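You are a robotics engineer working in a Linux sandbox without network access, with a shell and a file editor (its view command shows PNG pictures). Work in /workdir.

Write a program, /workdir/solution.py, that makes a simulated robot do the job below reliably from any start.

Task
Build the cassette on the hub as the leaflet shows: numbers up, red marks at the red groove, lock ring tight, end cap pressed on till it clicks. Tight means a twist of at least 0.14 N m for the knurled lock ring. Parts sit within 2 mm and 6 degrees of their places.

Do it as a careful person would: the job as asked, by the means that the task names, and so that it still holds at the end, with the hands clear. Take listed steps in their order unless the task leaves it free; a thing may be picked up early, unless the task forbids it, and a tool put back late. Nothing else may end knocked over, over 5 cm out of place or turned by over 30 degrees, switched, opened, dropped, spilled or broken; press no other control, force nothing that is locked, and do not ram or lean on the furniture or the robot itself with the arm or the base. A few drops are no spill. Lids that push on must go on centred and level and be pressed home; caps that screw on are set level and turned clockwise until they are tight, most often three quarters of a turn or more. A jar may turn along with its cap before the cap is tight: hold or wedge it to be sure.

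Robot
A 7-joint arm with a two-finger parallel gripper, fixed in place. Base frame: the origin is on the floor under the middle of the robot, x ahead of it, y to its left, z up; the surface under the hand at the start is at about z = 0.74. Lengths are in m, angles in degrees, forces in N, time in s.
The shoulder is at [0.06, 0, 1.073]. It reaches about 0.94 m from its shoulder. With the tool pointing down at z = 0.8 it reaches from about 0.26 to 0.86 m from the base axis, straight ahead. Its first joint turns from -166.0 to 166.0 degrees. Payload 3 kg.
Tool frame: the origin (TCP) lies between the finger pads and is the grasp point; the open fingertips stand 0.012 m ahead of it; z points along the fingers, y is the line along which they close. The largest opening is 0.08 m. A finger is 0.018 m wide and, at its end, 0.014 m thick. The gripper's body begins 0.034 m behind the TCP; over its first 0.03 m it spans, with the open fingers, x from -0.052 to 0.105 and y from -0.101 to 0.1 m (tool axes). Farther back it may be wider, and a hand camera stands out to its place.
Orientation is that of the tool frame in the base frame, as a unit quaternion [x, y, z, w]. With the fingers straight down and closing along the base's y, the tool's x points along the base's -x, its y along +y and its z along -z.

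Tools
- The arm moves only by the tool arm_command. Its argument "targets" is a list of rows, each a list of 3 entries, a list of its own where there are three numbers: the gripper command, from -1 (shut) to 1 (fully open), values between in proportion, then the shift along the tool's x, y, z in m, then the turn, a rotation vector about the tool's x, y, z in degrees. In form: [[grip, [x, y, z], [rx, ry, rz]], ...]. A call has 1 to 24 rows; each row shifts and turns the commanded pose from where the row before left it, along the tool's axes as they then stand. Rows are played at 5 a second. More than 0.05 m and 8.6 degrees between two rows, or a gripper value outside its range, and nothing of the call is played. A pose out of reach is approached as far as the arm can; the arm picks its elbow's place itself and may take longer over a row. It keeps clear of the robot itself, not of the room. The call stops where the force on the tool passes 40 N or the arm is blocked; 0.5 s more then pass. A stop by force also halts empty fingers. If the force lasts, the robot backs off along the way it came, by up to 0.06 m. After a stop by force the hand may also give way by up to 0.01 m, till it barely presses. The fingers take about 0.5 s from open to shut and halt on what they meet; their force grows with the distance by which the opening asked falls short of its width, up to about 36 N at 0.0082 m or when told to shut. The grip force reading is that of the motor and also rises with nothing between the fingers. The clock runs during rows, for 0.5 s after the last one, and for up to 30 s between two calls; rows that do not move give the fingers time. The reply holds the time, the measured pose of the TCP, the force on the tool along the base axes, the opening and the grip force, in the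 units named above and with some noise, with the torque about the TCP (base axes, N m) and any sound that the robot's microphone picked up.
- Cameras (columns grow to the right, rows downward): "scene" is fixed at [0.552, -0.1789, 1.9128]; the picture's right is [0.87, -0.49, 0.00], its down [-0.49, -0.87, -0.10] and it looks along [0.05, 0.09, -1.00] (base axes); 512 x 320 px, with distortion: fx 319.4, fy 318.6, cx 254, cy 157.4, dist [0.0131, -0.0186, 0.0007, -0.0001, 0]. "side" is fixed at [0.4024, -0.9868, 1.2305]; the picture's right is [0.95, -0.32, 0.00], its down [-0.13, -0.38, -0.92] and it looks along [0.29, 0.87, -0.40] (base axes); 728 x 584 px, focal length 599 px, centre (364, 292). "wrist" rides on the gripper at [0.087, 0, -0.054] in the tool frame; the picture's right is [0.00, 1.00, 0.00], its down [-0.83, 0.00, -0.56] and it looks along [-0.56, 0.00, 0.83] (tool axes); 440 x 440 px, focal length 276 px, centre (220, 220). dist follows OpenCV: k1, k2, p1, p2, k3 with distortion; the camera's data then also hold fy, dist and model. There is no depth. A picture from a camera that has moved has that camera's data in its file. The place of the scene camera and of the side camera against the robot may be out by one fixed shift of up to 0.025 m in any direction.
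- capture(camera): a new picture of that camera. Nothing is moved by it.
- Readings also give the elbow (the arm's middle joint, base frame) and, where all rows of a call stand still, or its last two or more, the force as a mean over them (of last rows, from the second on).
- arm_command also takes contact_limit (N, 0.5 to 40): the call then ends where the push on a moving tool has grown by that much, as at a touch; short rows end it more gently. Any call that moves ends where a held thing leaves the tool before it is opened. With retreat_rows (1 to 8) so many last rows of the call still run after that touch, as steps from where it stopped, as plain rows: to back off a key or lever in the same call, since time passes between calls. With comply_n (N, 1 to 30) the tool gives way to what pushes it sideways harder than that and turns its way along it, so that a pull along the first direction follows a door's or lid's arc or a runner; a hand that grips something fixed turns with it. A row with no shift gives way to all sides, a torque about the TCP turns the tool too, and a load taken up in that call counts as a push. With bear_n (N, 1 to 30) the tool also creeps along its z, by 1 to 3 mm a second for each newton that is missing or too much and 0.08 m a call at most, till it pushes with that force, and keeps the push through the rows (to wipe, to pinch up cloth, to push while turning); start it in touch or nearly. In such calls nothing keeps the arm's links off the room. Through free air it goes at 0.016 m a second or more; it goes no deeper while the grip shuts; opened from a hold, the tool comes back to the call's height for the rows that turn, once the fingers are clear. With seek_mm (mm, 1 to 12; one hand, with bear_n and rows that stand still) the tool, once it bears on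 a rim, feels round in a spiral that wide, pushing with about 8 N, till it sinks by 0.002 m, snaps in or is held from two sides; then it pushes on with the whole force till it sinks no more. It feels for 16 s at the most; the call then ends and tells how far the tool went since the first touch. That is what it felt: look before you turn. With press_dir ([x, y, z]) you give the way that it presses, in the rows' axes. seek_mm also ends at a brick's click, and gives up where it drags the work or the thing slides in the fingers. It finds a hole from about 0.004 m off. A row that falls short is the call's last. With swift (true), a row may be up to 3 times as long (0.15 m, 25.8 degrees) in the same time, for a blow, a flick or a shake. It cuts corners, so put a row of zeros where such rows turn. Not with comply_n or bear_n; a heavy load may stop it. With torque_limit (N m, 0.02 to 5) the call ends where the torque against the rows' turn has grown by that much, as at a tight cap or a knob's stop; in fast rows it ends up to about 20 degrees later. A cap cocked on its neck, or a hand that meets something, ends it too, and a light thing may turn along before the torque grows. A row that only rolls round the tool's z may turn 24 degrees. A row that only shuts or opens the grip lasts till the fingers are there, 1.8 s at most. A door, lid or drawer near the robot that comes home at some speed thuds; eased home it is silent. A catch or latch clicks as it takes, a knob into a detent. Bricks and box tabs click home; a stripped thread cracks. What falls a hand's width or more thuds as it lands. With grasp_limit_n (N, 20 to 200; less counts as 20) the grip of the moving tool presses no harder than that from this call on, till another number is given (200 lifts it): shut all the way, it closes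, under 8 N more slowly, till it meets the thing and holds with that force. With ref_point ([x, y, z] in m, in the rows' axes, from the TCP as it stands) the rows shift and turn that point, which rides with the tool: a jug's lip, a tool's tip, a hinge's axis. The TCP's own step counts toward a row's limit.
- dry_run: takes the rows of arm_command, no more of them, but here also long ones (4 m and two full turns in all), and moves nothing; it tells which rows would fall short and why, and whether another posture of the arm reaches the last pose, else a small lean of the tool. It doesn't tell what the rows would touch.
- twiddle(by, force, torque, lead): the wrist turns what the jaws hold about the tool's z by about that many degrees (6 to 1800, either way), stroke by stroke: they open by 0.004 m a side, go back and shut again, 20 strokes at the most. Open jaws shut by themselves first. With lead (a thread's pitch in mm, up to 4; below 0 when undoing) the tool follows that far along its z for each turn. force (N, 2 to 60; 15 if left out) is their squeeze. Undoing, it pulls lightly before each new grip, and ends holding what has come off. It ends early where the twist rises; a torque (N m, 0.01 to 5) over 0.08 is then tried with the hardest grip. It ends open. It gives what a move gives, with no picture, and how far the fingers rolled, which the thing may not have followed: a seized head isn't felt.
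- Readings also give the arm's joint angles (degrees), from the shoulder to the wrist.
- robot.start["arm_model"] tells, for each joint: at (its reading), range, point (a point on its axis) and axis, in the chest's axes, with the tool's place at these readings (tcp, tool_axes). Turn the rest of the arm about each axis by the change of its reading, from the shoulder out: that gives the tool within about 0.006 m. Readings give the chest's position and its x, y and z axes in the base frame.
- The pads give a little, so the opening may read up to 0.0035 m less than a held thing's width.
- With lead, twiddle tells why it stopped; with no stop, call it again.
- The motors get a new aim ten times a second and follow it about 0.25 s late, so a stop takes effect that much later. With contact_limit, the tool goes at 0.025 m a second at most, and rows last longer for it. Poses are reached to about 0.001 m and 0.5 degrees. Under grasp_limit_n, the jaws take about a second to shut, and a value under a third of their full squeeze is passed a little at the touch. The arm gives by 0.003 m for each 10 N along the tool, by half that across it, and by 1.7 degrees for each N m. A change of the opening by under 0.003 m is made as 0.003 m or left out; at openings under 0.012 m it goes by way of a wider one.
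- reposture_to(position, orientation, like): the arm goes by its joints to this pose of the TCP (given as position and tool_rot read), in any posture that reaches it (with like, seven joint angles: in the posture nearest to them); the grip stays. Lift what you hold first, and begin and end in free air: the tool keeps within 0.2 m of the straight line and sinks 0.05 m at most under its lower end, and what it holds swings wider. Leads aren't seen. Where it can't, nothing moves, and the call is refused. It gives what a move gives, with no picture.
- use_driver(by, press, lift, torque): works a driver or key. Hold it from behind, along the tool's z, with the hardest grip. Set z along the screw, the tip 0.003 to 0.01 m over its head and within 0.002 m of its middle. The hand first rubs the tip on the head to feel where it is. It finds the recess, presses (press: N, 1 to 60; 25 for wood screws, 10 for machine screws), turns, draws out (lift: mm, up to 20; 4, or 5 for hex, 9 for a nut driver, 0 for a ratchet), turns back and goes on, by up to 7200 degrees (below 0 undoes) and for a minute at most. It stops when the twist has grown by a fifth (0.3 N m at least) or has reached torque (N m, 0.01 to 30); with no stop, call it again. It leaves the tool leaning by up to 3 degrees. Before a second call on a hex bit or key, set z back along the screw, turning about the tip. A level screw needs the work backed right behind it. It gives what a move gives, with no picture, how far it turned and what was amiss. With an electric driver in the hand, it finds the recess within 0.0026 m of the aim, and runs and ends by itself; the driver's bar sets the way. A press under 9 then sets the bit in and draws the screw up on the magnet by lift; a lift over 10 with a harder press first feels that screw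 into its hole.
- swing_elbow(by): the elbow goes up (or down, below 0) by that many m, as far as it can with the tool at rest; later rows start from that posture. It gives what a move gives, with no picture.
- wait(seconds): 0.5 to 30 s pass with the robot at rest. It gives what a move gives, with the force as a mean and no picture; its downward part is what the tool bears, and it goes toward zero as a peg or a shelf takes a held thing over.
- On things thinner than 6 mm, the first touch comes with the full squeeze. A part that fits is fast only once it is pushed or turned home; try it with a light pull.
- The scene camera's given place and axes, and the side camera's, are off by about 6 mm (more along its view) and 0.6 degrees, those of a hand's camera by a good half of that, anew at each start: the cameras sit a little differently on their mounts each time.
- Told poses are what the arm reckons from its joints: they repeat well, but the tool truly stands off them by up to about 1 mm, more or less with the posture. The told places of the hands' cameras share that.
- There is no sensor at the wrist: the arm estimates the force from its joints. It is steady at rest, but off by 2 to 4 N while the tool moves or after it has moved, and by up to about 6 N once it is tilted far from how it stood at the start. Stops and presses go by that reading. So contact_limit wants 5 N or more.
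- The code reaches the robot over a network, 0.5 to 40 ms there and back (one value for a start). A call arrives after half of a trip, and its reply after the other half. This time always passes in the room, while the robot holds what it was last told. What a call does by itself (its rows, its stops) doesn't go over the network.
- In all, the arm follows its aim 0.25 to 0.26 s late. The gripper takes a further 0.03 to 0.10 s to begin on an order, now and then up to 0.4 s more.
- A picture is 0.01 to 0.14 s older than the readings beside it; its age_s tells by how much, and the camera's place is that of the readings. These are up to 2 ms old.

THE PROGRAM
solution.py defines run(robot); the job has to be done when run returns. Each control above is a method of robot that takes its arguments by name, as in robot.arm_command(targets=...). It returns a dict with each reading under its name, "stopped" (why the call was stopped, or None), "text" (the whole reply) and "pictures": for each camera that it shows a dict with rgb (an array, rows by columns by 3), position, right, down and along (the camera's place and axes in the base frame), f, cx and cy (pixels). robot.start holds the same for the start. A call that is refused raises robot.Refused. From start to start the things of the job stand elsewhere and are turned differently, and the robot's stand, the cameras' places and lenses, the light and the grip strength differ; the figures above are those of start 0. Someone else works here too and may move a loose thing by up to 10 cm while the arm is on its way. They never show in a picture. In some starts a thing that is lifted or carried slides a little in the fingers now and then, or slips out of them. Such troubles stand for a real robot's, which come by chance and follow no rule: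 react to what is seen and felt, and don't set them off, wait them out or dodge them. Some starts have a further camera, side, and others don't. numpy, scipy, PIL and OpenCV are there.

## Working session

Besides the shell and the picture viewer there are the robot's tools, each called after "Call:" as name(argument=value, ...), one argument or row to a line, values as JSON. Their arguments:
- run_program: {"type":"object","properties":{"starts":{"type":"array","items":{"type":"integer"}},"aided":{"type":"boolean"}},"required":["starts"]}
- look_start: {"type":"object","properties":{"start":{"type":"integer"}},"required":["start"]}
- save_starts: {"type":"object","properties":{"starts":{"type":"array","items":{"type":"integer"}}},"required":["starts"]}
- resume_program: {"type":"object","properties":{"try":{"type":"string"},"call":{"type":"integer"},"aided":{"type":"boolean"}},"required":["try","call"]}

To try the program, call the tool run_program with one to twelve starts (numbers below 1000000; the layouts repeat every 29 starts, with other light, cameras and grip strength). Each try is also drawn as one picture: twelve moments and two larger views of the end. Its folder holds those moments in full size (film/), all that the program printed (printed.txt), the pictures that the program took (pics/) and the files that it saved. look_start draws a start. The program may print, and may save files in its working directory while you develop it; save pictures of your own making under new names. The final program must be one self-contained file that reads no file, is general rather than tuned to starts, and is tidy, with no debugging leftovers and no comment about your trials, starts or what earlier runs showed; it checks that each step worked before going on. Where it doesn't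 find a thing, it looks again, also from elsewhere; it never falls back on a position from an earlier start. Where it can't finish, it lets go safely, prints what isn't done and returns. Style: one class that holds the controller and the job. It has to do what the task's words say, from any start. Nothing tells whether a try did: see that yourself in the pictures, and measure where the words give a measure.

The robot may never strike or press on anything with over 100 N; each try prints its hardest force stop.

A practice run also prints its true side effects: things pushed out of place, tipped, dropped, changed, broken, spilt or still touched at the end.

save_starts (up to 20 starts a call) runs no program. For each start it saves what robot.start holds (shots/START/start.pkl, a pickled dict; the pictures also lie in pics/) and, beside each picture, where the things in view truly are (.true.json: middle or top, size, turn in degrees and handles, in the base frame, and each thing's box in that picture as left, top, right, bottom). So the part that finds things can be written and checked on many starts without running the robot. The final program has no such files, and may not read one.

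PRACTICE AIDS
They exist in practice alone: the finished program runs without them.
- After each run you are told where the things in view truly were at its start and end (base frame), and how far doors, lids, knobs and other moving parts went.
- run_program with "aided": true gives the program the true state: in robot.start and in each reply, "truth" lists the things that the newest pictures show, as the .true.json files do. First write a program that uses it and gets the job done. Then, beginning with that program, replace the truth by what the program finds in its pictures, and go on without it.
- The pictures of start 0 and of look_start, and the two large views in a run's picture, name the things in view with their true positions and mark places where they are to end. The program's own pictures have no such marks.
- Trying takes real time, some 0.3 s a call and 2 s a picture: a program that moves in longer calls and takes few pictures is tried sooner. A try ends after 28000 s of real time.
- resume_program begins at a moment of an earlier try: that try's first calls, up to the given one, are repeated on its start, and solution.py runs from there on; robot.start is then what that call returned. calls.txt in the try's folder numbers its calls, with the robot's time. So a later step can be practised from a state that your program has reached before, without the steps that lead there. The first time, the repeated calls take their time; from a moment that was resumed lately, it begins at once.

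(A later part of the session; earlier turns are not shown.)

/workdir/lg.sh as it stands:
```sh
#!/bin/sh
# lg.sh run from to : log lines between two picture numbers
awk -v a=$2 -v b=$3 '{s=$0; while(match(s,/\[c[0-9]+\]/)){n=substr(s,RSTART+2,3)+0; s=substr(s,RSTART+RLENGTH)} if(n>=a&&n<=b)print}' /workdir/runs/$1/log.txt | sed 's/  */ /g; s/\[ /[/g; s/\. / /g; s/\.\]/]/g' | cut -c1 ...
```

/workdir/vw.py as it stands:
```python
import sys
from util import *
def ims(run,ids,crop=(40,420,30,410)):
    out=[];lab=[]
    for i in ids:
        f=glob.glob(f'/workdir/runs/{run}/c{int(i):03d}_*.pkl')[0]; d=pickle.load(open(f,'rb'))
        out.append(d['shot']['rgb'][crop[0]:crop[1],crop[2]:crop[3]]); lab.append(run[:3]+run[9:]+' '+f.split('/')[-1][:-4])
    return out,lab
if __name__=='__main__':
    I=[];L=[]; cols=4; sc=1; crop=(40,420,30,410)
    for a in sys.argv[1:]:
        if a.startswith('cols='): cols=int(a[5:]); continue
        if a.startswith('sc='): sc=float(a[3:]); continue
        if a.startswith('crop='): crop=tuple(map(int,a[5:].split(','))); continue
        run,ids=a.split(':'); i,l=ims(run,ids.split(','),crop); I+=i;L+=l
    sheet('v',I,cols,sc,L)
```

```bash
cd /workdir && python3 ev.py 044 | cut -c1-420; grep -c INJECT runs/044*/log.txt | tr '\n' ' '
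```

```text
044_start112 spacer: INJ[599 -100 895] | c69 NOTON op 35.0
044_start112 23T: INJ[664 61 798] | take failed op 0.0 | c77 I [663.6 61 766.3] l1 0.83 | d3.5p30
044_start112 spacer: INJ[572 -268 793] | NOTON op 33.9 | c104 I [556.1 -360.2 755.5] l4 0.86 | d2.9p2
044_start112 spacer: INJ[599 -101 916] | NOTON op 34.5 | c140 I [599.4 -100.3 890.4] l0 0.37! | c143 I [597.6 34.7 764.2] l19 0.85 | NOGRIP spacer 0 | DRAG [598 35 764] [15  | c148 I [595.2 44.7 763.2] l18 0.88 | DRAG [595 45 763] [39  | c153 I [604.7 50.6 754.1] l0 0.94 | d2.9p30 | take failed op 34.8 | d2.9p30
044_start112 lock: INJ[486 71 762] | take failed op 29.7 | c187 I [485.5 70.4 752.9] l2 0.87 | g
044_start113 [c000]: INJ[521 -116 767] | c21 I [453.7 -67 760.9] l1 0.90
044_start113 spoke: INJ[600 -150 896] | c26 NOTON op 0.0
044_start113 gold: INJ[600 -149 891] | c35 NOTON op 34.7
044_start113 29T: INJ[676 13 841] | NOTON op 0.0 | c58 I [689.4 37.9 765.2] l0 0.92 | d7.0p30
044_start113 26T: INJ[600 -149 896] | c78 NOTON op 0.0 | c83 I [600 -149.9 886.8] l9 0.67 | PUSH [600 -149.9 886.8 | no posture | c88 I [599.8 -150.1 887.1] l9 0.67 | PUSH [599.8 -150.1 887 | c93 I [599.5 -149.9 887 ] l9 0.67 | d5.5p30
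044_start113 20T: BLOCKED [-0.2 0 -1 ]
044_start113 18T: BLOCKED [-0.3 -0.5 1.3
044_start113 14T: INJ[541 65 789] | NOTON op 43.3 | c173 I [512.7 161.1 765.4] l0 0.91 | d7.2p30
044_start113 lock: INJ[489 -139 897] | c196 I [450.7 -135.6 753.3] l0 0.86 | g
044_start114 [c000]: INJ[484 -117 759] | c18 I [485.2 -118.9 752.9] l2 0.89 | c21 I [476.9 -42.9 760.2] l1 0.90
044_start114 spacer: INJ[450 -387 774]
044_start114 14T: BLOCKED [-0.3 -0.1 -0. | BLOCKED [-0.2 -0.1 -0. | BLOCKED [-0.2 -0.3 -0.
044_start114 12T: LOST[595 -245 869] | NOTON op 35.3 | c152 I [536.2 -294.4 761.9] l20 0.65 | d6.2p43 | FLIP [354 -107 845] ya | c161 I [361.6 -130.8 743.9] l1 0.94 | d3.7p2 | BLOCKED [-0.1 0.5 3.8]
044_start114 lock: INJ[485 -119 786] | take failed op 30.2 | c178 I [485.3 -119.1 753.2] l1 0.86 | g
044_start115 spoke: INJ[744 242 794] | NOTON op 0.0 | c22 I [774 339 768.1] l11 0.92 | d6.0p30
044_start115 gold: INJ[649 -49 892] | c35 NOTON op 35.3
044_start115 spacer: INJ[651 -49 893] | c51 NOTON op 34.7
044_start115 29T: INJ[716 39 927] | NOTON op 0.0 | c60 I [744.2 72.3 753.4] l13 0.74 | d7.0p30
044_start115 23T: LOST[680 142 798] | take failed op 0.0 | c93 I [676.5 139.9 768.6] l11 0.94 | d3.5p30
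044_start115 18T: LOST[628 345 799] | take failed op 59.0 | c126 I [627.8 345.3 765.9] l1 0.90 | d13.0p30
044_start115 spacer: BLOCKED [-0.3 0.1 -1.1
044_start115 12T: BLOCKED [-0.3 -1.2 2.6 | BLOCKED [-0.5 -0 3.1] | BLOCKED [-0 0 2.9] | BLOCKED [-0.4 0.4 2.9] | NOTON op 61.6 | c180 I [649.4 -51.1 892.1] l5 0.83 | d6.2p30
044_start115 lock: INJ[650 -50 933] | c195 I [649.6 -50 904.6] l1 0.86 | g
044_start115 end: INJ[402 -42 768]
044_start116 spoke: INJ[604 -84 929] | NOTON op 0.0 | c22 I [598 -92.4 854.9] l47 0.10 | c25 I [624 -1.9 759.2] l8 0.96 | d6.0p30
044_start116 spacer: INJ[600 -101 915] | NOTON op 34.7 | c68 I [595.8 -102.1 878.4] l27 0.36 | c71 I [584.7 -136 861.8] l1 0.71 | d2.9p2 | c72 not at hover | c74 I [595.6 -105.4 880.4] l37 0.29
044_start116 26T: INJ[600 -101 900] | BLOCKED [0.9 0.2 1.4] | BLOCKED [-0.2 0.1 -0.7 | BLOCKED [-0 0.1 -0.6] | BLOCKED [0.7 0.5 1.1] | NOTON op 13.0 | c101 I [599.9 -100.1 890.3] l4 0.72 | d5.5p30
044_start116 23T: INJ[543 102 798] | take failed op 0.0 | c120 I [542.4 101.5 764.9] l0 0.92 | d3.5p30
044_start116 spacer: INJ[561 -39 929] | NOTON op 33.7 | c147 I [540.9 -5.1 741.5] l0 0.83 | NOGRIP spacer 0 | DRAG [541 -5 742] [-42 | c152 I [510.8 8 742.4] l0 0.84 | d2.9p2 | STOP stopped in row 2: the force on the tool passed its limi
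044_start116 spacer: INJ[600 -100 900] | c171 NOTON op 34.7
044_start116 16T: INJ[539 -310 797] | take failed op 51.1 | c179 I [538.7 -310.3 765.2] l0 0.90 | d11.0p30
044_start116 14T: BLOCKED [-0.3 -0 -0.3]
044_start116 12T: BLOCKED [-0.2 -0.2 4 ] | BLOCKED [-0.2 -0.2 4 ]
044_start116 lock: INJ[600 -101 933] | c221 I [450.5 -59.1 753 ] l1 0.90 | g
044_start116 end: INJ[429 -160 792] | take failed op 12.5 | c234 I [428.9 -161.1 759.6] l0 0.87 | g
044_start117 gold: INJ[601 3 895] | c27 NOTON op 36.3 | c32 I [599.4 1.8 887.1] l21 0.89 | d11.0p30
044_start117 32T: INJ[749 -205 799] | take failed op 0.0 | c44 I [749.5 -205.1 765.6] l0 0.92 | d8.0p30
044_start117 29T: LOST[766 203 799] | take failed op 0.0 | c63 I [766.6 202.9 765.9] l0 0.88 | d7.0p30
044_start117 26T: INJ[689 -204 844] | NOTON op 0.0 | c83 I [710.5 -256.7 761.8] l9 0.91 | d5.5p30
044_start117 spacer: BLOCKED [-0.3 0.5 -0.7
044_start117 spacer: INJ[531 298 793] | NOTON op 34.5 | c112 I [517.3 362.9 766.3] l1 0.89 | d13.0p30
044_start117 20T: INJ[621 -309 791] | NOTON op 0.0 | c125 I [626.7 -380.1 765.4] l0 0.94 | d2.0p40 | BLOCKED [-0.1 0.2 -0.4
044_start117 spacer: INJ[600 2 894] | c154 NOTON op 34.8
044_start117 spacer: LOST[594 -12 924] | NOTON op 34.5 | c172 I [600.6 0.1 878.9] l54 0.54 | c175 I [632.4 0.9 794.6] l0 -0.04! | c178 I [628.9 -27.1 819.2] l0 0.01! | c181 I [540.5 -77.2 742.6] l0 0.84 | NOGRIP spacer 0 | DRAG [540 -77 743] [-4 | d2.9p43 | take failed op 34.5 | c196 I [502 -65.5 742.5] l0 0.90 | take failed op 34.3 | c202 I [501.5 -65.5 743.1] l0 0.91 | d2.9p43
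044_start117 14T: INJ[601 1 896] | c229 NOTON op 43.2 | c234 I [607.7 -4.3 889.2] l15 0.59 | d7.2p30 | BLOCKED [-1 -0.3 0.9]
044_start117 12T: INJ[603 -48 925] | NOTON op 35.5 | c249 I [607.3 -101.5 754.3] l30 0.82 | NOGRIP 12T 0 | DRAG [607 -101 754] [4 | c254 I [634.9 -111.1 755.2] l0 0.93 | d3.7p43 | BLOCKED [-0.4 0.1 2.9]
044_start117 lock: INJ[392 45 787] | take failed op 29.8 | c271 I [391.9 45.1 753.4] l1 0.89 | g | INJ[536 15 924] | c277 I [558.3 -84 740.4] l179 0.76 | NOGRIP lock ring 0 | DRAG [558 -84 740] [-4 | NOGRIP lock ring 0 | DRAG [558 -84 741] [-4 | no posture | c285 I [530 -69.1 747.6] l2 0.72 | c290 I [487.9 -77.4 739.8] l179 0.81 | g | == Stopped: the lock ring is not tight
044_start117 end: INJ[597 1 928] | c332 I [508.9 0.9 742.9] l97 0.58 | NOGRIP end cap 0 | DRAG [509 1 743] [-42  | c337 I [528.4 23 749.2] l88 0.84 | NOGRIP end cap 0 | DRAG [508 27 749] [-45 | NOGRIP end cap 0 | DRAG [509 26 748] [-34 | c347 I [497.7 28.1 759.5] l1 0.90 | d13.6p42
044_start118 gold: INJ[600 2 893] | c34 NOTON op 35.2
044_start118 32T: BLOCKED [0.2 1 1.2]
044_start118 spacer: INJ[601 1 895] | c52 NOTON op 34.8
044_start118 20T: INJ[577 -376 773] | take failed op 0.0 | c102 I [577.1 -376.8 765.9] l0 0.94 | d2.0p40 | BLOCKED [-0.4 -0.5 1.2
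044_start118 18T: LOST[564 212 811] | NOTON op 58.9 | c124 I [555.8 252.1 770.4] l0 0.77 | d2.5p2
044_start118 14T: LOST[548 149 838] | NOTON op 43.5 | c158 I [530.7 162.9 764.2] l20 0.84 | d7.2p30 | BLOCKED [-0.1 -0.4 -2. | BLOCKED [0 -0.9 0.5]
044_start118 12T: INJ[601 1 903] | c174 NOTON op 35.3
044_start118 lock: INJ[530 5 917] | c186 I [483.1 5.9 753.3] l0 0.84 | g | LOST[482 6 787] | take failed op 27.9 | c191 I [483 9.8 752.9] l0 0.83 | g | INJ[601 1 933] | g
044_start118 end: INJ[600 1 925] | c210 I [600.6 0.5 914 ] l1 0.84 | g
044_start119 [c000]: INJ[435 -159 756] | c18 I [434.9 -158.3 752.8] l1 0.86 | c21 I [541.7 -262.2 759.7] l1 0.89 | g | INJ[543 -261 793] | take failed op 12.5 | c27 I [540.8 -262.4 759.8] l1 0.90 | c34 I [454.3 -269.2 760.2] l1 0.89
044_start119 32T: STOP stopped in row 3: the arm was blocked (forearm on somet | STOP stopped in row 2: the arm was blocked (forearm on somet | STOP stopped in row 4: the arm was blocked (forearm on somet | STOP stopped in row 2: the arm was blocked (forearm on somet | take failed op 0.0 | STOP stopped in row 1: the arm was blocked (forearm on somet | c53 I [715.1 -436.9 764.8] l0 0.93 | d8.0p30
044_start119 spacer: INJ[600 -200 916] | NOTON op 34.7 | c96 I [597.1 -197.3 879.1] l29 0.44 | c99 I [588.4 -238 866.7] l1 0.71 | d2.9p2 | c100 not at hover | c102 I [595.5 -200.6 878.8] l33 0.47 | c105 I [650.1 -187.1 733.4] l0 0.04! | c107 I [588.6 -238.1 866.2] l1 0.72 | d2.9p2
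044_start119 spacer: BLOCKED [-0.4 0.6 -0.8
044_start119 lock: INJ[468 -167 829] | c195 I [434.9 -158.7 752.8] l1 0.86 | g
044_start120 [c000]: INJ[475 -257 773] | c21 I [558.7 -268.3 748.2] l91 0.66 | d19.2p90 | FLIP [455 -227 772] ya | c31 I [453.1 -218.3 749.6] l85 0.72
044_start120 32T: STOP stopped in row 2: the arm was blocked; the commanded po | STOP stopped in row 6: the arm was blocked (forearm on somet | STOP stopped in row 2: the arm was blocked; the commanded po | STOP stopped in row 7: the arm was blocked (forearm on somet | STOP stopped in row 5: the arm was blocked (forearm on somet | take failed op 0.0 | no posture | c50 I [735.2 -369 764.5] l0 0.88 | d8.0p30
044_start120 spacer: INJ[502 -344 799] | take failed op 33.8 | c62 I [501.6 -343.1 765.3] l1 0.87 | d13.0p30
044_start120 29T: INJ[681 15 791] | NOTON op 0.0 | c75 I [708.2 63.6 764.5] l0 0.91 | d7.0p30
044_start120 spacer: INJ[601 -149 903] | c87 NOTON op 34.7
044_start120 26T: STOP stopped in row 7: the arm was blocked; the commanded po
044_start120 23T: INJ[575 6 772] | take failed op 0.0 | c109 I [575 5.3 766 ] l0 0.93 | d3.5p30
044_start120 spacer: INJ[600 -149 896] | c121 NOTON op 34.4
044_start120 20T: BLOCKED [-0.2 -0.3 1.9
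044_start120 spacer: INJ[550 -497 793] | NOTON op 34.7 | c139 I [532.6 -559.6 763.7] l31 0.74 | d7.2p30
044_start120 16T: INJ[600 -149 895] | c166 NOTON op 51.2
044_start120 lock: INJ[600 -149 920] | c199 I [600.1 -149.5 903.6] l1 0.86 | g
044_start120 end: NOGRIP end cap 0 | DRAG [453 -218 749] [- | c212 I [454.2 -218.5 750 ] l86 0.74 | NOGRIP end cap 0 | DRAG [454 -219 750] [- | c217 I [453 -228.8 760.6] l1 0.86 | g
044_start121 [c000]: no posture | c11 I [519.9 -216.9 754.6] l0 0.82 | g | INJ[520 -217 787] | take failed op 30.4 | no posture | c17 I [520.1 -218.3 754.2] l1 0.80 | g | INJ[455 -270 759] | c27 I [447.8 -190 761 ] l1 0.89
044_start121 spacer: INJ[599 -200 896] | c54 NOTON op 34.7
044_start121 29T: INJ[718 -83 850] | NOTON op 0.0 | no posture | c62 no posture | c63 I [750 -47.5 767.6] l14 0.62 | d7.0p30
044_start121 23T: INJ[612 -43 799] | take failed op 0.0 | c96 I [611.6 -42.3 766.6] l0 0.92 | d3.5p30
044_start121 spacer: INJ[574 -75 858] | NOTON op 34.7 | c109 I [567.8 -37.3 755.9] l1 0.87 | d2.9p2 | STOP stopped in row 1: the force on the tool passed its limi | take failed op 46.0 | c114 I [568.4 -37 755.6] l1 0.89
044_start121 20T: INJ[600 -237 927] | NOTON op 0.0 | c129 I [606.8 -199.1 875.9] l10 0.25 | c132 I [606.7 -333.1 755.5] l0 0.91 | d2.0p40
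044_start121 18T: INJ[599 -200 895] | BLOCKED [-0.2 -0.1 -3.
044_start121 14T: BLOCKED [-1.2 0.3 1.1]
044_start121 12T: INJ[574 -495 775] | take failed op 35.5 | c190 I [573.3 -494.9 767.6] l0 0.84 | d6.2p30
044_start121 lock: INJ[600 -201 935] | c205 I [446.1 -268.3 754 ] l1 0.88 | g
044_start122 [c000]: INJ[445 -217 797] | c18 I [487.1 -169.5 752.3] l2 0.85 | g | c25 I [435.2 -229 752.9] l1 0.87 | c28 I [428.4 -151.6 761.1] l1 0.89
044_start122 spacer: INJ[525 -337 793] | NOTON op 34.6 | c55 I [495.8 -392.4 766.6] l1 0.91 | d13.0p30
044_start122 23T: INJ[600 -199 895] | c96 NOTON op 0.0
044_start122 spacer: INJ[600 -199 916] | NOTON op 34.6 | c107 I [597.7 -201.3 876.3] l26 0.49 | c110 I [622.2 -200 792.3] l44 0.27 | c112 I [624.8 -204.3 762 ] l35 0.04 | c115 I [649.1 -231.1 771.8] l37 0.11 | c117 I [653.7 -245.3 793.8] l54 0.18 | c120 I [607.9 -174.6 745.2] l0 -0.00! | d13.0p30
044_start122 20T: INJ[600 -199 896] | c133 NOTON op 0.0
044_start122 spacer: BLOCKED [-0 0.3 -0.4] | BLOCKED [-0.2 0.3 -0.4 | BLOCKED [-0.2 0.2 -0.6 | BLOCKED [0 0.2 -0.3] | NOTON op 52.6
044_start122 spacer: c176 not at hover | c179 I [579.1 -273 748.9] l8 0.51 | c183 I [943.3 -382.3 742.3] l0 -0.05! | c185 I [911.5 -567.7 750.5] l27 0.33 | NOGRIP spacer 0 | c197 I [638.8 -283.6 761 ] l37 0.10 | c199 I [579.6 -272.7 747.2] l11 0.53 | no posture | c205 no posture | NOGRIP spacer 0 | c215 I [603.7 -163.5 791.4] l0 0.06! | NOGRIP spacer 1 | no posture | c222 I [635.9 -242 749.4] l27 0.22 | == Stopped: t
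044_start122 14T: no posture | c291 no posture | c292 I [576.8 -466.4 760.8] l17 0.29 | c296 I [576.8 -466.4 761 ] l16 0.29 | no posture | c303 no posture | c304 I [580.4 -470.5 778.4] l26 0.28 | c306 I [569.2 -458.8 792.8] l20 0.21 | == Stopped: the 14T sprocket was not found
044_start122 lock: c321 not at hover | c324 I [497.4 -231.5 753.5] l0 0.85 | g
044_start123 [c000]: INJ[500 60 761] | c18 I [500.1 60.8 753.2] l2 0.86 | c21 I [482.1 -101.6 760.8] l1 0.89
044_start123 29T: INJ[756 210 798] | take failed op 0.0 | c54 I [756.1 209.5 764.9] l0 0.89 | d7.0p30
044_start123 23T: INJ[650 -0 896] | c87 NOTON op 0.0
044_start123 spacer: INJ[523 -398 775]
044_start123 20T: c98 mark differs | c101 I [631.4 -422.3 765.6] l0 0.88 | d2.0p40 | LOST[631 -422 796] | take failed op 0.0 | c106 I [631.2 -422.8 765.2] l0 0.90 | d2.0p40 | == Stopped: cannot reshape array of size 0 into  | PUTBACK
044_start123 16T: INJ[623 -172 830] | NOTON op 50.8 | c137 I [620.2 -197.1 765.3] l0 0.89 | d13.0p30
044_start123 14T: INJ[646 15 925] | NOTON op 43.3 | c159 I [652.2 -3.5 879.1] l3 0.28 | c162 I [616.5 91.4 740.8] l1 0.91 | NOGRIP 14T 0 | DRAG [617 91 741] [-45 | c167 I [588.5 92.7 741.2] l0 0.76 | DRAG [588 93 741] [-44 | c172 I [563.1 96.5 740.8] l0 0.90 | d2.5p30 | take failed op 43.0 | NOGRIP 14T 0 | DRAG [561 74 741] [-29 | c182 I [560.6 74.2 740.5] l0 0.91
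044_start123 lock: INJ[500 61 762] | take failed op 30.1 | c211 I [500.2 60.5 752.8] l1 0.85 | g
044_start123 end: INJ[483 -102 792] | take failed op 12.4 | c224 I [481.9 -101.1 760.6] l1 0.90 | g
runs/044_start112/log.txt:5 runs/044_start113/log.txt:7 runs/044_start114/log.txt:3 runs/044_start115/log.txt:6 runs/044_start116/log.txt:9 runs/044_start117/log.txt:12 runs/044_start118/log.txt:7 runs/044_start119/log.txt:4 runs/044_start120/log.txt:9 runs/044_start121/log.txt:10 runs/044_start122/log.txt:5 runs/044_start123/log.txt:8 
```

```bash
cd /workdir && ./lg.sh 044_start119 44 56 200; echo; ./lg.sh 044_start120 42 52 200; grep -n "blocked" runs/044_start120/log.txt | tail -1 | cut -c1-200;  grep -l "forearm\|was blocked" runs/0*/log.txt
```

```text
 [c044] held [0.2 -0.4 -0.9] [-0 -0.4 -0 ] sc [0.84 0.84] op 41.3
 [c045] held [0 -0 0.2] [-0 0.7 0 ] sc [0.9 0.9] op 41.3
 sight [-0.4 0.2 25.8] [0.2 -0.7 -0.2] hub [0.1 0 ] q 0.76 e [0.4 -0.1 -0.2] F [-2.1, 0.7, 0.1]
 [c046] held [-0.1 0 -0.3] [-0.2 -1.5 -0 ] sc [0.87 0.87] op 41.3
 sight [0.3 0.1 5.6] [0.3 1.5 -0.1] hub [0.2 -0.2] q 0.79 e [-0 -0.4 -0.1] F [-2.0, 0.5, 1.4]
 [c047] held [-0.2 0 0.6] [-0 1.1 0 ] sc [0.76 0.76] op 41.3
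 sight [0.3 0.3 -1.7] [-0 -1.3 0.1] hub [0.2 -0.1] q 0.74 e [-0 0 -0] F [-1.1, 1.0, 1.0]
 [c048] seat [0.5 -0.1 0.3] [0 0 0] sc 0.97 True
* 32T sprocket 263.2
 grip 32T sprocket cost 0.47 depth 8.0 room 24 62.7 yaw 80 pitch 30
 [c049] [c050] hover [714.2 -436.9 765 ] d [1.4 -0.1 0.3] [0.1 0.1 0.1] lean 0.0 sc 0.91 0.91
 down [-1.1 -2.6 5.8] F [-0.8, 1.3, 1.1]
 STOP stopped in row 3: the arm was blocked (forearm on something outside); the c [720.2 -403.5 777.8] [-0.3, 1.8, 1.0]
 down [-0.6 -2.5 6 ] F [-1.0, 1.2, 0.8]
 STOP stopped in row 2: the arm was blocked (forearm on something outside); the c [721.4 -402.2 778.6] [-1.0, 3.2, -2.5]
 STOP stopped in row 4: the arm was blocked (forearm on something outside); the c [722.1 -403 779.6] [-1.1, 1.6, 0.1]
 down [-0.7 -2.2 7.7] F [-1.1, 1.6, 0.1]
 STOP stopped in row 2: the arm was blocked (forearm on something outside); the c [721.2 -402.5 780.7] [-0.7, 1.5, -0.2]
 down [-1.1 -0.7 9.1] F [-1.2, 1.3, 0.1]
 op 0.0 31.3
 take failed op 0.0
 STOP stopped in row 1: the arm was blocked (forearm on something outside); the c [719.9 -403 781.2] [-0.6, 1.2, -0.1]
 [c051] hunches [(714, -437, 765, 0.5)]
 [c052] [c053] INSPECT [714 -437 765] -> [715.1 -436.9 764.8] lean 0 sc 0.93 True
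 mark [0.47, 0.62] 
 grip 32T sprocket cost 0.54 depth 8.0 room 20 37.4 yaw -161 pitch 30
 [c054] [c055] hover [714.6 -436.7 765.1] d [-0.5 0.2 0.4] [-0.2 0.2 -0.2] lean 0.0 sc 0.92 0.92
 down [-0.6 -0 0.1] F [1.9, -0.1, 1.7]
 op 6.2 43.8
 [c056] held [-0 -0.1 -0 ] [-0.2 -0 -0.1] sc [0.91 0.91] op 6.2

 [c042] held [-0.2 0.1 0.7] [-0.2 1.1 0 ] sc [0.88 0.88] op 41.5
 sight [0.3 -0 26.6] [0.8 -0.8 -0.2] hub [-0.1 -0.1] q 0.78 e [-0.2 -0.1 0.1] F [-1.1, -0.7, -0.8]
 [c043] held [0.1 -0 -0.3] [-0.2 -0.8 -0 ] sc [0.85 0.85] op 41.5
 sight [0.3 0.5 5.3] [-0.3 0.5 -0.2] hub [-0.2 0.2] q 0.72 e [-0.5 -0.2 -0.4] F [-2.0, -0.6, -0.5]
 [c044] held [-0 -0 0.1] [-0 0.8 0 ] sc [0.73 0.73] op 41.5
 sight [-0.2 0.3 -2 ] [0.5 -0.8 0.2] hub [-0.3 0.2] q 0.74 e [0.1 -0 0.1] F [-1.2, -0.2, -0.5]
 [c045] seat [0.1 -0 -0.1] [-0 0 0] sc 0.95 True
* 32T sprocket 245.1
 grip 32T sprocket cost 0.44 depth 8.0 room 25 62.0 yaw 95 pitch 30
 [c046] STOP stopped in row 2: the arm was blocked; the commanded pose is now the measur [732.6 -335 804.1] [-3.8, -1.6, -0.6]
 [c047] hover [735 -368.6 764.7] d [2 0.4 -2.4] [-0 -0.1 -0.2] lean 0.0 sc 0.92 0.92
 STOP stopped in row 6: the arm was blocked (forearm on something outside); the c [733.9 -337.7 802 ] [-2.6, -2.2, 0.2]
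 down [-4.7 -1.8 30.4] F [-2.6, -2.2, 0.2]
 STOP stopped in row 2: the arm was blocked; the commanded pose is now the measur [731.2 -333 805 ] [-1.5, -1.6, -1.5]
 STOP stopped in row 7: the arm was blocked (forearm on something outside); the c [735.9 -334.4 806.6] [-2.7, 0.2, -2.3]
 down [-1.7 -4.3 35 ] F [-2.7, 0.2, -2.3]
 STOP stopped in row 5: the arm was blocked (forearm on something outside); the c [730.8 -332.3 806 ] [-0.8, -0.7, -0.7]
 down [1 0.9 34.4] F [-0.8, -0.7, -0.7]
 op 0.0 24.3
 take failed op 0.0
 [c048] hunches [(734, -369, 766, 0.36)]
 no posture
 [c049] [c050] INSPECT [734 -369 766] -> [735.2 -369 764.5] lean 0 sc 0.88 True
 mark [0.31, 0.55] 
 grip 32T sprocket cost 0.45 depth 8.0 room 21 36.4 yaw -145 pitch 30
 [c051] [c052] hover [735 -368.6 765 ] d [-0.2 0.3 0.5] [-0 -0.1 -0.2] lean 0.0 sc 0.93 0.92
 down [-0.1 0 -0.2] F [0.7, -1.0, 0.2]
 op 6.5 30.8
149:    STOP stopped in row 7: the arm was blocked; the commanded pose is now the measur [ 687.9 -372.2  803.5] [-1.0, 0.3, -0.7]
runs/036_start108/log.txt
runs/044_start119/log.txt
runs/044_start120/log.txt
```

```bash
cd /workdir && ./lg.sh 044_start122 140 200 180
```

```text
 [c140] held [-0 0 0.1] [0 0.2 -0 ] sc [0.83 0.83] op 41.8
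 sight [-0.6 -0.3 27.2] [-0.1 0.2 0.1] hub [-0 -0.3] q 0.69 e [0.6 -0.1 0.8] F [-0.6, 0.0, -0.5]
 [c141] held [-1.6 -0.6 0.3] [0.1 -0.3 0 ] sc [0.77 0.77] op 41.4
 sight [0.1 -1.6 6.5] [0.2 0.2 0.1] hub [0.1 -0.3] q 0.62 e [0.6 0 0.2] F [-2.8, 1.1, 0.2]
 [c142] held [-0 -0 0.2] [0.1 0.3 -0 ] sc [0.73 0.73] op 41.4
 sight [0.5 -0.2 -2.1] [-0.5 -0.2 -0 ] hub [-0.1 -0.5] q 0.71 e [-0.4 -0 -0 ] F [-1.8, 1.0, 0.1]
 [c143] seat [0.5 0.1 1.4] [0 -0 0] sc 0.71 True
* 18T sprocket 704.0
 grip 18T sprocket cost 1.43 depth 13.0 room 28 43.3 yaw 44 pitch 30
 [c144] [c145] hover [567 209 765.3] d [0.2 0.7 -1.8] [-0.2 0 -0.1] lean 0.0 sc 0.92 0.91
 down [0.5 0.3 0.2] F [1.1, -0.1, -0.1]
 op 73.8 39.8
 [c146] held [-0.3 -0.3 -0 ] [-0.5 -0.5 0.2] sc [0.75 0.75] op 73.8
 [c147] held [2.1 0.6 -2.2] [-0.8 7.2 0 ] sc [0.78 0.78] op 73.8
 sight [1.8 0.3 23.1] [-0.9 7.1 0.1] hub [0.2 -0.2] q 0.72 e [0.5 0.1 -0.6] F [0.1, 0.0, -0.7]
 [c148] held [0.2 0 0.4] [-0.7 0.2 0.1] sc [0.61 0.61] op 73.8
 sight [-0.4 -0 6.6] [-0.3 0.2 -0 ] hub [0.1 0.1] q 0.63 e [0.4 0.4 0.2] F [0.8, -1.0, -1.0]
 [c149] held [-0 0.1 0.1] [0 0.3 -0.1] sc [0.61 0.61] op 73.8
 sight [-0.3 0.2 -1.8] [0.1 0.3 -0.1] hub [-0.2 -0.1] q 0.61 e [-0.1 -0.1 0.2] F [1.5, -1.2, -0.4]
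 [c150] seat [-0.2 0.1 0.4] [-0 -0.1 -0.1] sc 0.59 True
* spacer 733.8
 grip spacer cost 1.67 depth 11.0 room 20 8.3 yaw 20 pitch 30
 [c151] [c152] hover [472.3 -39.6 766.5] d [1.2 -1 -0.6] [-0.2 -0.1 -0.1] lean 0.0 sc 0.80 0.81
 down [-0.1 0.3 0 ] F [1.2, -1.0, 1.0]
 op 41.4 40.2
 [c153] held [0.6 -0.4 0.7] [-0.7 0.4 0 ] sc [0.92 0.92] op 41.4
 [c154] held [0 0 0] [-0.2 0.3 0 ] sc [0.81 0.81] op 41.4
 sight [-0 0.2 26.6] [0.2 -0.3 0.2] hub [0.1 -0.1] q 0.78 e [0.1 -0.3 0.3] F [-0.2, -0.4, 0.8]
 [c155] held [-0 -0 -0.2] [-0.1 -0.6 -0 ] sc [0.74 0.74] op 41.4
 sight [0.1 -0.2 6 ] [0 0.7 -0.3] hub [0.1 -0.1] q 0.72 e [-0.1 0.2 0.1] F [-1.1, 0.0, -0.2]
 [c156] held [-0.2 0.1 0.5] [-0.3 0.8 0 ] sc [0.82 0.82] op 41.4
 sight [0.3 0 -0.4] [0.7 -0.7 0.1] hub [0.1 -0 ] q 0.77 e [-0.2 0.1 1.2] F [-1.9, -0.1, 1.5]
 BLOCKED [-0 0.3 -0.4]
 [c157] held [0.1 -0 -0.6] [-0.1 -1.7 -0 ] sc [0.74 0.75] op 41.4
 sight [-0.5 -0.4 5.7] [0.1 1.6 0.2] hub [0.2 -0.1] q 0.72 e [0.3 0.4 0.4] F [-0.7, -0.3, -0.8]
 [c158] held [-0.1 0.1 0.6] [-0.2 1.6 0 ] sc [0.82 0.82] op 41.4
 sight [0.3 0.2 -0.4] [0.4 -1.8 0.2] hub [0.1 -0.1] q 0.73 e [-0.5 -0.1 1.2] F [-3.6, -0.3, 2.7]
 BLOCKED [-0.2 0.3 -0.4]
 [c159] held [0.1 -0.1 -0.5] [-0 -1.5 -0 ] sc [0.78 0.78] op 41.4
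 sight [-0.9 -0.2 5.1] [-0 1.6 0.1] hub [-0.1 0 ] q 0.74 e [0.1 0.3 -0.4] F [-0.3, -1.1, -0.7]
 [c160] held [-0.1 0.1 0.6] [-0.1 1.8 0 ] sc [0.82 0.82] op 41.4
 sight [0.2 0.2 -0.6] [0.3 -1.9 -0.1] hub [0.1 0.1] q 0.75 e [-0.4 -0.1 1 ] F [-3.6, -0.3, 2.9]
 BLOCKED [-0.2 0.2 -0.6]
 [c161] held [0.1 -0 -0.5] [-0 -1.5 -0 ] sc [0.75 0.75] op 41.4
 sight [-0.6 -0.2 5.1] [-0.1 1.2 -0.3] hub [-0.1 -0 ] q 0.76 e [-0 -0 -0.4] F [-0.8, 0.3, -0.4]
 [c162] held [-0.1 0 0.5] [-0.1 1.3 0 ] sc [0.84 0.84] op 41.4
 sight [0.2 -0 -0.3] [0.2 -1.4 -0.1] hub [0.1 -0.1] q 0.76 e [-0.5 -0.2 1.4] F [-3.8, -1.4, 3.2]
 BLOCKED [0 0.2 -0.3]
 NOTON op 52.6
 [c163] [c164] [c165] seat [0.1 -0.2 0.7] [0.1 0 0 ] sc 0.60 True
 seat [0.3 -0.2 0.7] [-0 0.1 0 ] sc 0.55 True
 seat [0.4 -0.1 1.1] [-0 0 -0] sc 0.65 True
* 16T sprocket 785.1
 grip 16T sprocket cost 1.67 depth 11.0 room 20 29.5 yaw -56 pitch 30
 [c166] [c167] hover [595 -356 765.3] d [1.2 -1.7 -0.9] [0.1 -0.3 0.1] lean 0.0 sc 0.78 0.77
 down [-0.3 -0.3 0.1] F [-1.8, 0.5, -0.2]
 op 65.9 40.3
 [c168] held [-0.3 1.3 0.4] [0.7 -0.3 0.1] sc [0.82 0.82] op 65.9
 [c169] held [0.1 -0.1 -0.2] [0.6 0.7 -0.2] sc [0.52 0.51] op 65.9
 sight [-0 -0.4 26.1] [0.5 0.8 -0.1] hub [0.1 -0 ] q 0.75 e [0.2 0.3 0.6] F [0.3, -0.6, -0.5]
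 [c170] held [0.2 -0 0.3] [-0.2 0.1 0.1] sc [0.5 0.5] op 65.9
 sight [0.1 -0.4 6.6] [-0.1 0.4 -0.1] hub [-0 0.1] q 0.71 e [-0.1 0.5 0.4] F [-0.2, -0.3, -0.6]
 [c171] held [0 0.1 0.1] [-0.2 0 0.2] sc [0.41 0.41] op 65.9
 sight [0.1 0.3 -0.8] [-0.2 0.2 0 ] hub [0.4 -0.2] q 0.74 e [0.4 -0.2 1.3] F [0.9, 0.6, 1.6]
 [c172] seat [-0.4 0.1 -0 ] [0 -0.1 -0.5] sc 0.49 True
* spacer 810.3
 [c173] [c174] [c175] stock [('12T', 579, -469, 0.74), ('14T', 526, 105, 0.69), ('loc', 436, -229, 0.9), ('end', 428, -151, 0.86), ('spa', 719, -420, 0.64)]
 grip spacer cost 2.10 depth 7.2 room 26 52.6 yaw -140 pitch 30
 [c176] not at hover
 [c177] hunches [(579, -273, 751, 0.46), (963, -590, 767, 0.35)]
 [c178] [c179] INSPECT [579 -273 751] -> [579.1 -273 748.9] lean 8 sc 0.51 True
 [c180] hunches []
 [c181] hunches [(943, -382, 742, 0.78), (912, -557, 752, 0.38)]
 [c182] [c183] INSPECT [943 -382 742] -> [943.3 -382.3 742.3] lean 0 sc -0.05 False
 [c184] [c185] INSPECT [912 -557 752] -> [911.5 -567.7 750.5] lean 27 sc 0.33 True
 [c186] [c187] [c188] [c189] stock [('14T', 525, 105, 0.73), ('loc', 435, -229, 0.92), ('12T', 577, -469, 0.58), ('end', 429, -150, 0.88), ('spa', 674, -204, 0.58)]
 NOGRIP spacer 0
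 [c190] hunches []
 [c191] hunches [(602, -242, 798, 0.27)]
 [c192] hunches []
 [c193] [c194] [c195] stock [('14T', 524, 104, 0.76), ('loc', 435, -229, 0.94), ('end', 428, -152, 0.87), ('12T', 577, -469, 0.51)]
 hunches []
 hunches [(648, -277, 742, 0.57)]
 [c196] [c197] INSPECT [648 -277 742] -> [638.8 -283.6 761 ] lean 37 sc 0.10 True
 hunches [(580, -271, 742, 0.49), (689, -157, 766, 0.42)]
 [c198] [c199] INSPECT [580 -271 742] -> [579.6 -272.7 747.2] lean 11 sc 0.53 True
```

```bash
cd /workdir && python3 vw.py 044_start122:107,108,177,178,179,198,199,292 && ./lg.sh 044_start122 104 122 200 && ./lg.sh 044_start122 280 310 200
```

```text
 [c103] [c104] [c105] [c106] [c107] INSPECT [600 -200 884] -> [597.7 -201.3 876.3] lean 26 sc 0.49 True
 [c108] hunches [(626, -204, 791, 0.71), (631, -218, 763, 0.64), (632, -262, 720, 0.53)]
 [c109] [c110] INSPECT [626 -204 791] -> [622.2 -200 792.3] lean 44 sc 0.27 True
 [c111] [c112] INSPECT [631 -218 763] -> [624.8 -204.3 762 ] lean 35 sc 0.04 True
 [c113] hunches [(647, -216, 752, 0.54), (646, -256, 795, 0.48), (598, -199, 872, 0.4), (666, -287, 753, 0.39), (670, -230, 769, 0.32)]
 [c114] [c115] INSPECT [647 -216 752] -> [649.1 -231.1 771.8] lean 37 sc 0.11 True
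 [c116] [c117] INSPECT [646 -256 795] -> [653.7 -245.3 793.8] lean 54 sc 0.18 True
 [c118] hunches [(608, -175, 745, 0.5)]
 [c119] [c120] INSPECT [608 -175 745] -> [607.9 -174.6 745.2] lean 0 sc -0.00 False
 grip spacer cost 1.55 depth 13.0 room 21 14.3 yaw 120 pitch 30
 [c121] [c122] hover [477.2 179.9 766.3] d [2.2 -0.3 0.2] [0.2 -0.2 -0.3] lean 0.0 sc 0.84 0.88
 down [-0.8 -0.5 0.1] F [-0.1, 1.0, 1.1]
 op 41.4 39.5
 [c280] held [-1 0.7 -0.8] [3.2 -2.5 0 ] sc [0.7 0.7] op 58.0
 [c281] held [0.4 0.4 0.4] [-0.7 0.7 -0 ] sc [0.59 0.59] op 58.0
 sight [-0.2 0.6 25.9] [-0.4 0.6 0 ] hub [-0.3 -0.5] q 0.73 e [0.3 -0.6 -0.3] F [1.6, 0.2, -0.6]
 [c282] held [0.2 -0 0.2] [0.2 -0.1 0.1] sc [0.6 0.6] op 58.0
 sight [-0.2 0.4 6 ] [0.2 0.1 0.1] hub [-0.1 -0.2] q 0.75 e [0.5 -0 -0.2] F [0.4, 0.1, 0.7]
 [c283] held [0 0.1 0.2] [-0.1 -0.3 -0 ] sc [0.59 0.59] op 58.0
 sight [-0 0.4 -1.4] [-0 -0.4 -0.1] hub [0.1 -0.1] q 0.72 e [0.1 -0.1 0.6] F [0.5, -0.1, 2.6]
 [c284] seat [-0 -0.3 0.2] [-0 0 -0.2] sc 0.23 True
 [c285] [c286] [c287] seat [0 0.7 -0.3] [0 -0 0.1] sc 0.24 True
 seat [-0.4 0.1 -0.4] [0.1 -0.1 -0.3] sc 0.28 True
 seat [-0.5 -0.4 -0.7] [0 -0.1 -0.1] sc 0.33 True
 [c288] [c289] INSPECT [600 -200 890] -> [599.1 -199.5 884.9] lean 3 sc 0.26 True
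 [c290] hunches [(576, -476, 767, 0.52)]
 no posture
 [c291] no posture
 [c292] INSPECT [576 -476 767] -> [576.8 -466.4 760.8] lean 17 sc 0.29 True
 [c293] hunches []
 [c294] hunches [(584, -476, 752, 0.28)]
 [c295] [c296] INSPECT [584 -476 752] -> [576.8 -466.4 761 ] lean 16 sc 0.29 True
 [c297] [c298] [c299] stock [('loc', 435, -229, 0.93), ('end', 429, -152, 0.87), ('12T', 577, -468, 0.52)]
 hunches []
 hunches []
 hunches []
 [c300] [c301] [c302] stock [('12T', 578, -468, 0.73), ('loc', 436, -228, 0.9), ('end', 428, -151, 0.86)]
 hunches [(584, -464, 800, 0.35), (573, -463, 796, 0.34), (578, -472, 786, 0.31)]
 no posture
 [c303] no posture
 [c304] INSPECT [584 -464 800] -> [580.4 -470.5 778.4] lean 26 sc 0.28 True
 [c305] [c306] INSPECT [573 -463 796] -> [569.2 -458.8 792.8] lean 20 sc 0.21 True
 hunches []
 hunches []
 [c307] [c308] [c309] [c310] stock [('loc', 435, -229, 0.92), ('end', 429, -150, 0.88), ('12T', 576, -468, 0.57)]
 hunches []
 hunches []
 hunches []
 hunches []
Stopped: the 14T sprocket was not found 
* 12T sprocket 1811.9
 grip 12T sprocket cost 2.10 depth 7.2 room 28 35.4 yaw 19 pitch 30
```

View /workdir/tmp/v.png

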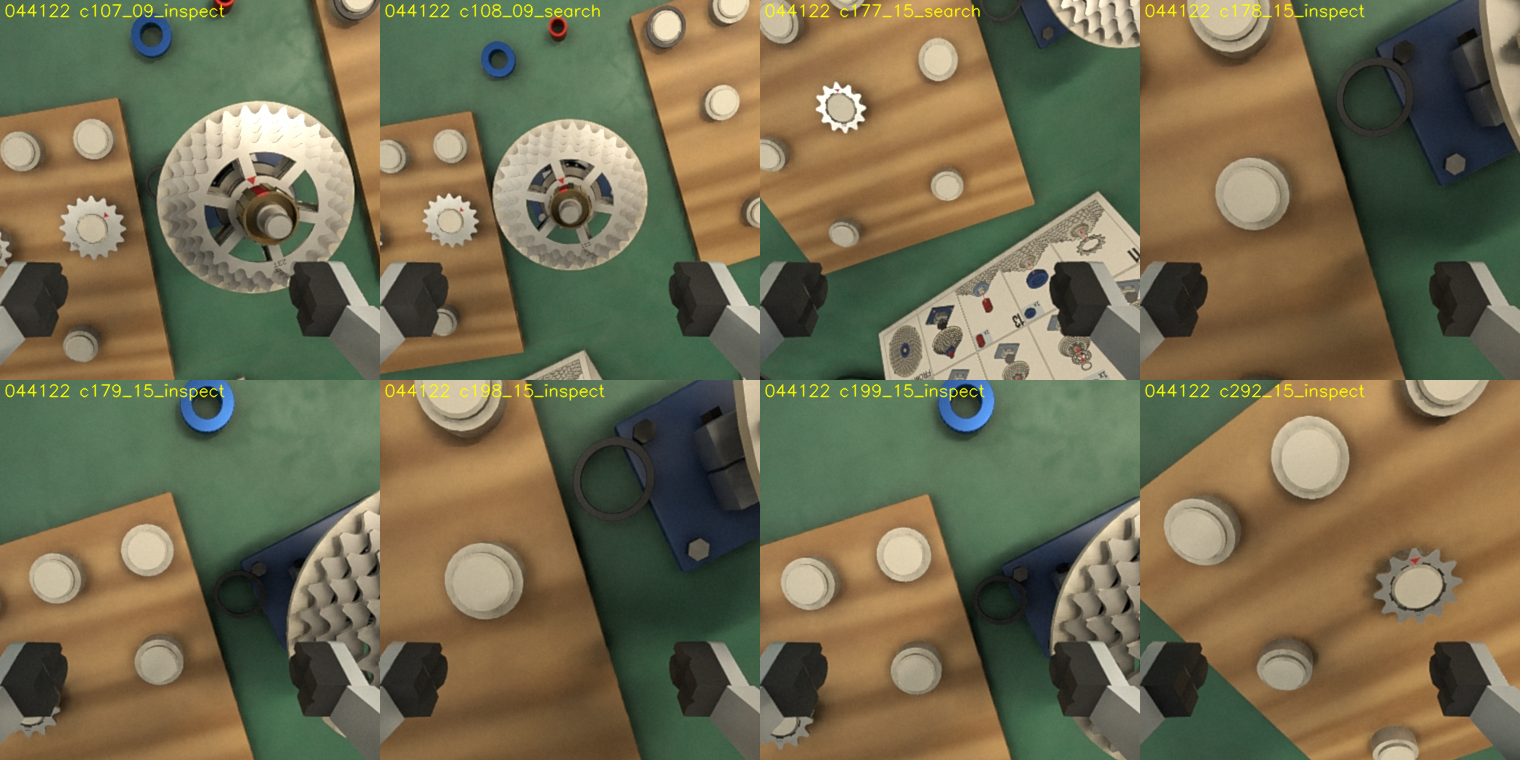

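```bash
cd /workdir && ./lg.sh 044_start123 97 113 200 | grep -v "^ *File\|~~~\|^ *return\|^ *elif\|^ *if not\|^ *hub =\|^ *grid\|^ *grain\|self.screw"; python3 vw.py 044_start123:98,102,103,107,108,109,110,111
```

```text
 [c097] seat [0.1 -0.4 1.1] [-0 -0 0] sc 0.92 True
* 20T sprocket 475.1
 grip 20T sprocket cost 0.44 depth 2.0 room 25 46.6 yaw -122 pitch 40
 [c098] mark differs
 [c099] hunches [(632, -422, 765, 0.69)]
 [c100] [c101] INSPECT [632 -422 765] -> [631.4 -422.3 765.6] lean 0 sc 0.88 True
 mark [0.48, 0.64] 
 grip 20T sprocket cost 0.67 depth 2.0 room 17 30.9 yaw 58 pitch 40
 [c102] [c103] hover [631.3 -422.5 764.9] d [-0 -0.2 -0.8] [0.1 -0.1 0.1] lean 0.0 sc 0.95 0.96
 down [0.3 -0 0.9] F [0.6, -3.3, 2.4]
 op 6.1 19.3
 STOP stopped in row 2: the held thing left the tool; the commanded pose is now t [644.7 -401 810.1] [0.5, -3.3, 0.5]
 LOST 20T sprocket [631 -422 796]
 take failed op 0.0
 [c104] hunches [(630, -423, 764, 0.7)]
 [c105] [c106] INSPECT [630 -423 764] -> [631.2 -422.8 765.2] lean 0 sc 0.90 True
 mark [0.52, 0.63] 
 grip 20T sprocket cost 1.13 depth 2.0 room 13 36.8 yaw 176 pitch 40
 [c107] [c108] hover [631.6 -422.5 764.9] d [0.4 0.3 -0.3] [0.1 0 0.1] lean 0.0 sc 0.95 0.96
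 down [-0.1 0.4 1 ] F [2.5, -1.0, -0.6]
 op 6.1 17.8
 [c109] held [-0.2 -0.4 0.6] [2.4 1 -0.3] sc [0.95 0.95] op 6.1
 [c110] held [-0 -0 -2.5] [-3.9 -2.6 0.2] sc [0.89 0.89] op 5.7
Stopped: cannot reshape array of size 0 into shape (0,2) Traceback (most recent call last):
ValueError: cannot reshape array of size 0 into shape (0,2)

 PUTBACK
* spacer 582.8
 grip spacer cost 1.48 depth 13.0 room 32 17.1 yaw 140 pitch 30
 [c111] [c112] hover [513.3 377.9 765.4] d [0.5 1.6 -1.5] [0.3 0.2 0 ] lean 0.0 sc 0.76 0.77
 down [-0.3 0 -0.3] F [2.5, -2.1, -1.2]
 op 41.5 30.6
 [c113] held [-0.8 -0.6 1.5] [0.1 1.2 -0 ] sc [0.89 0.89] op 41.5
```

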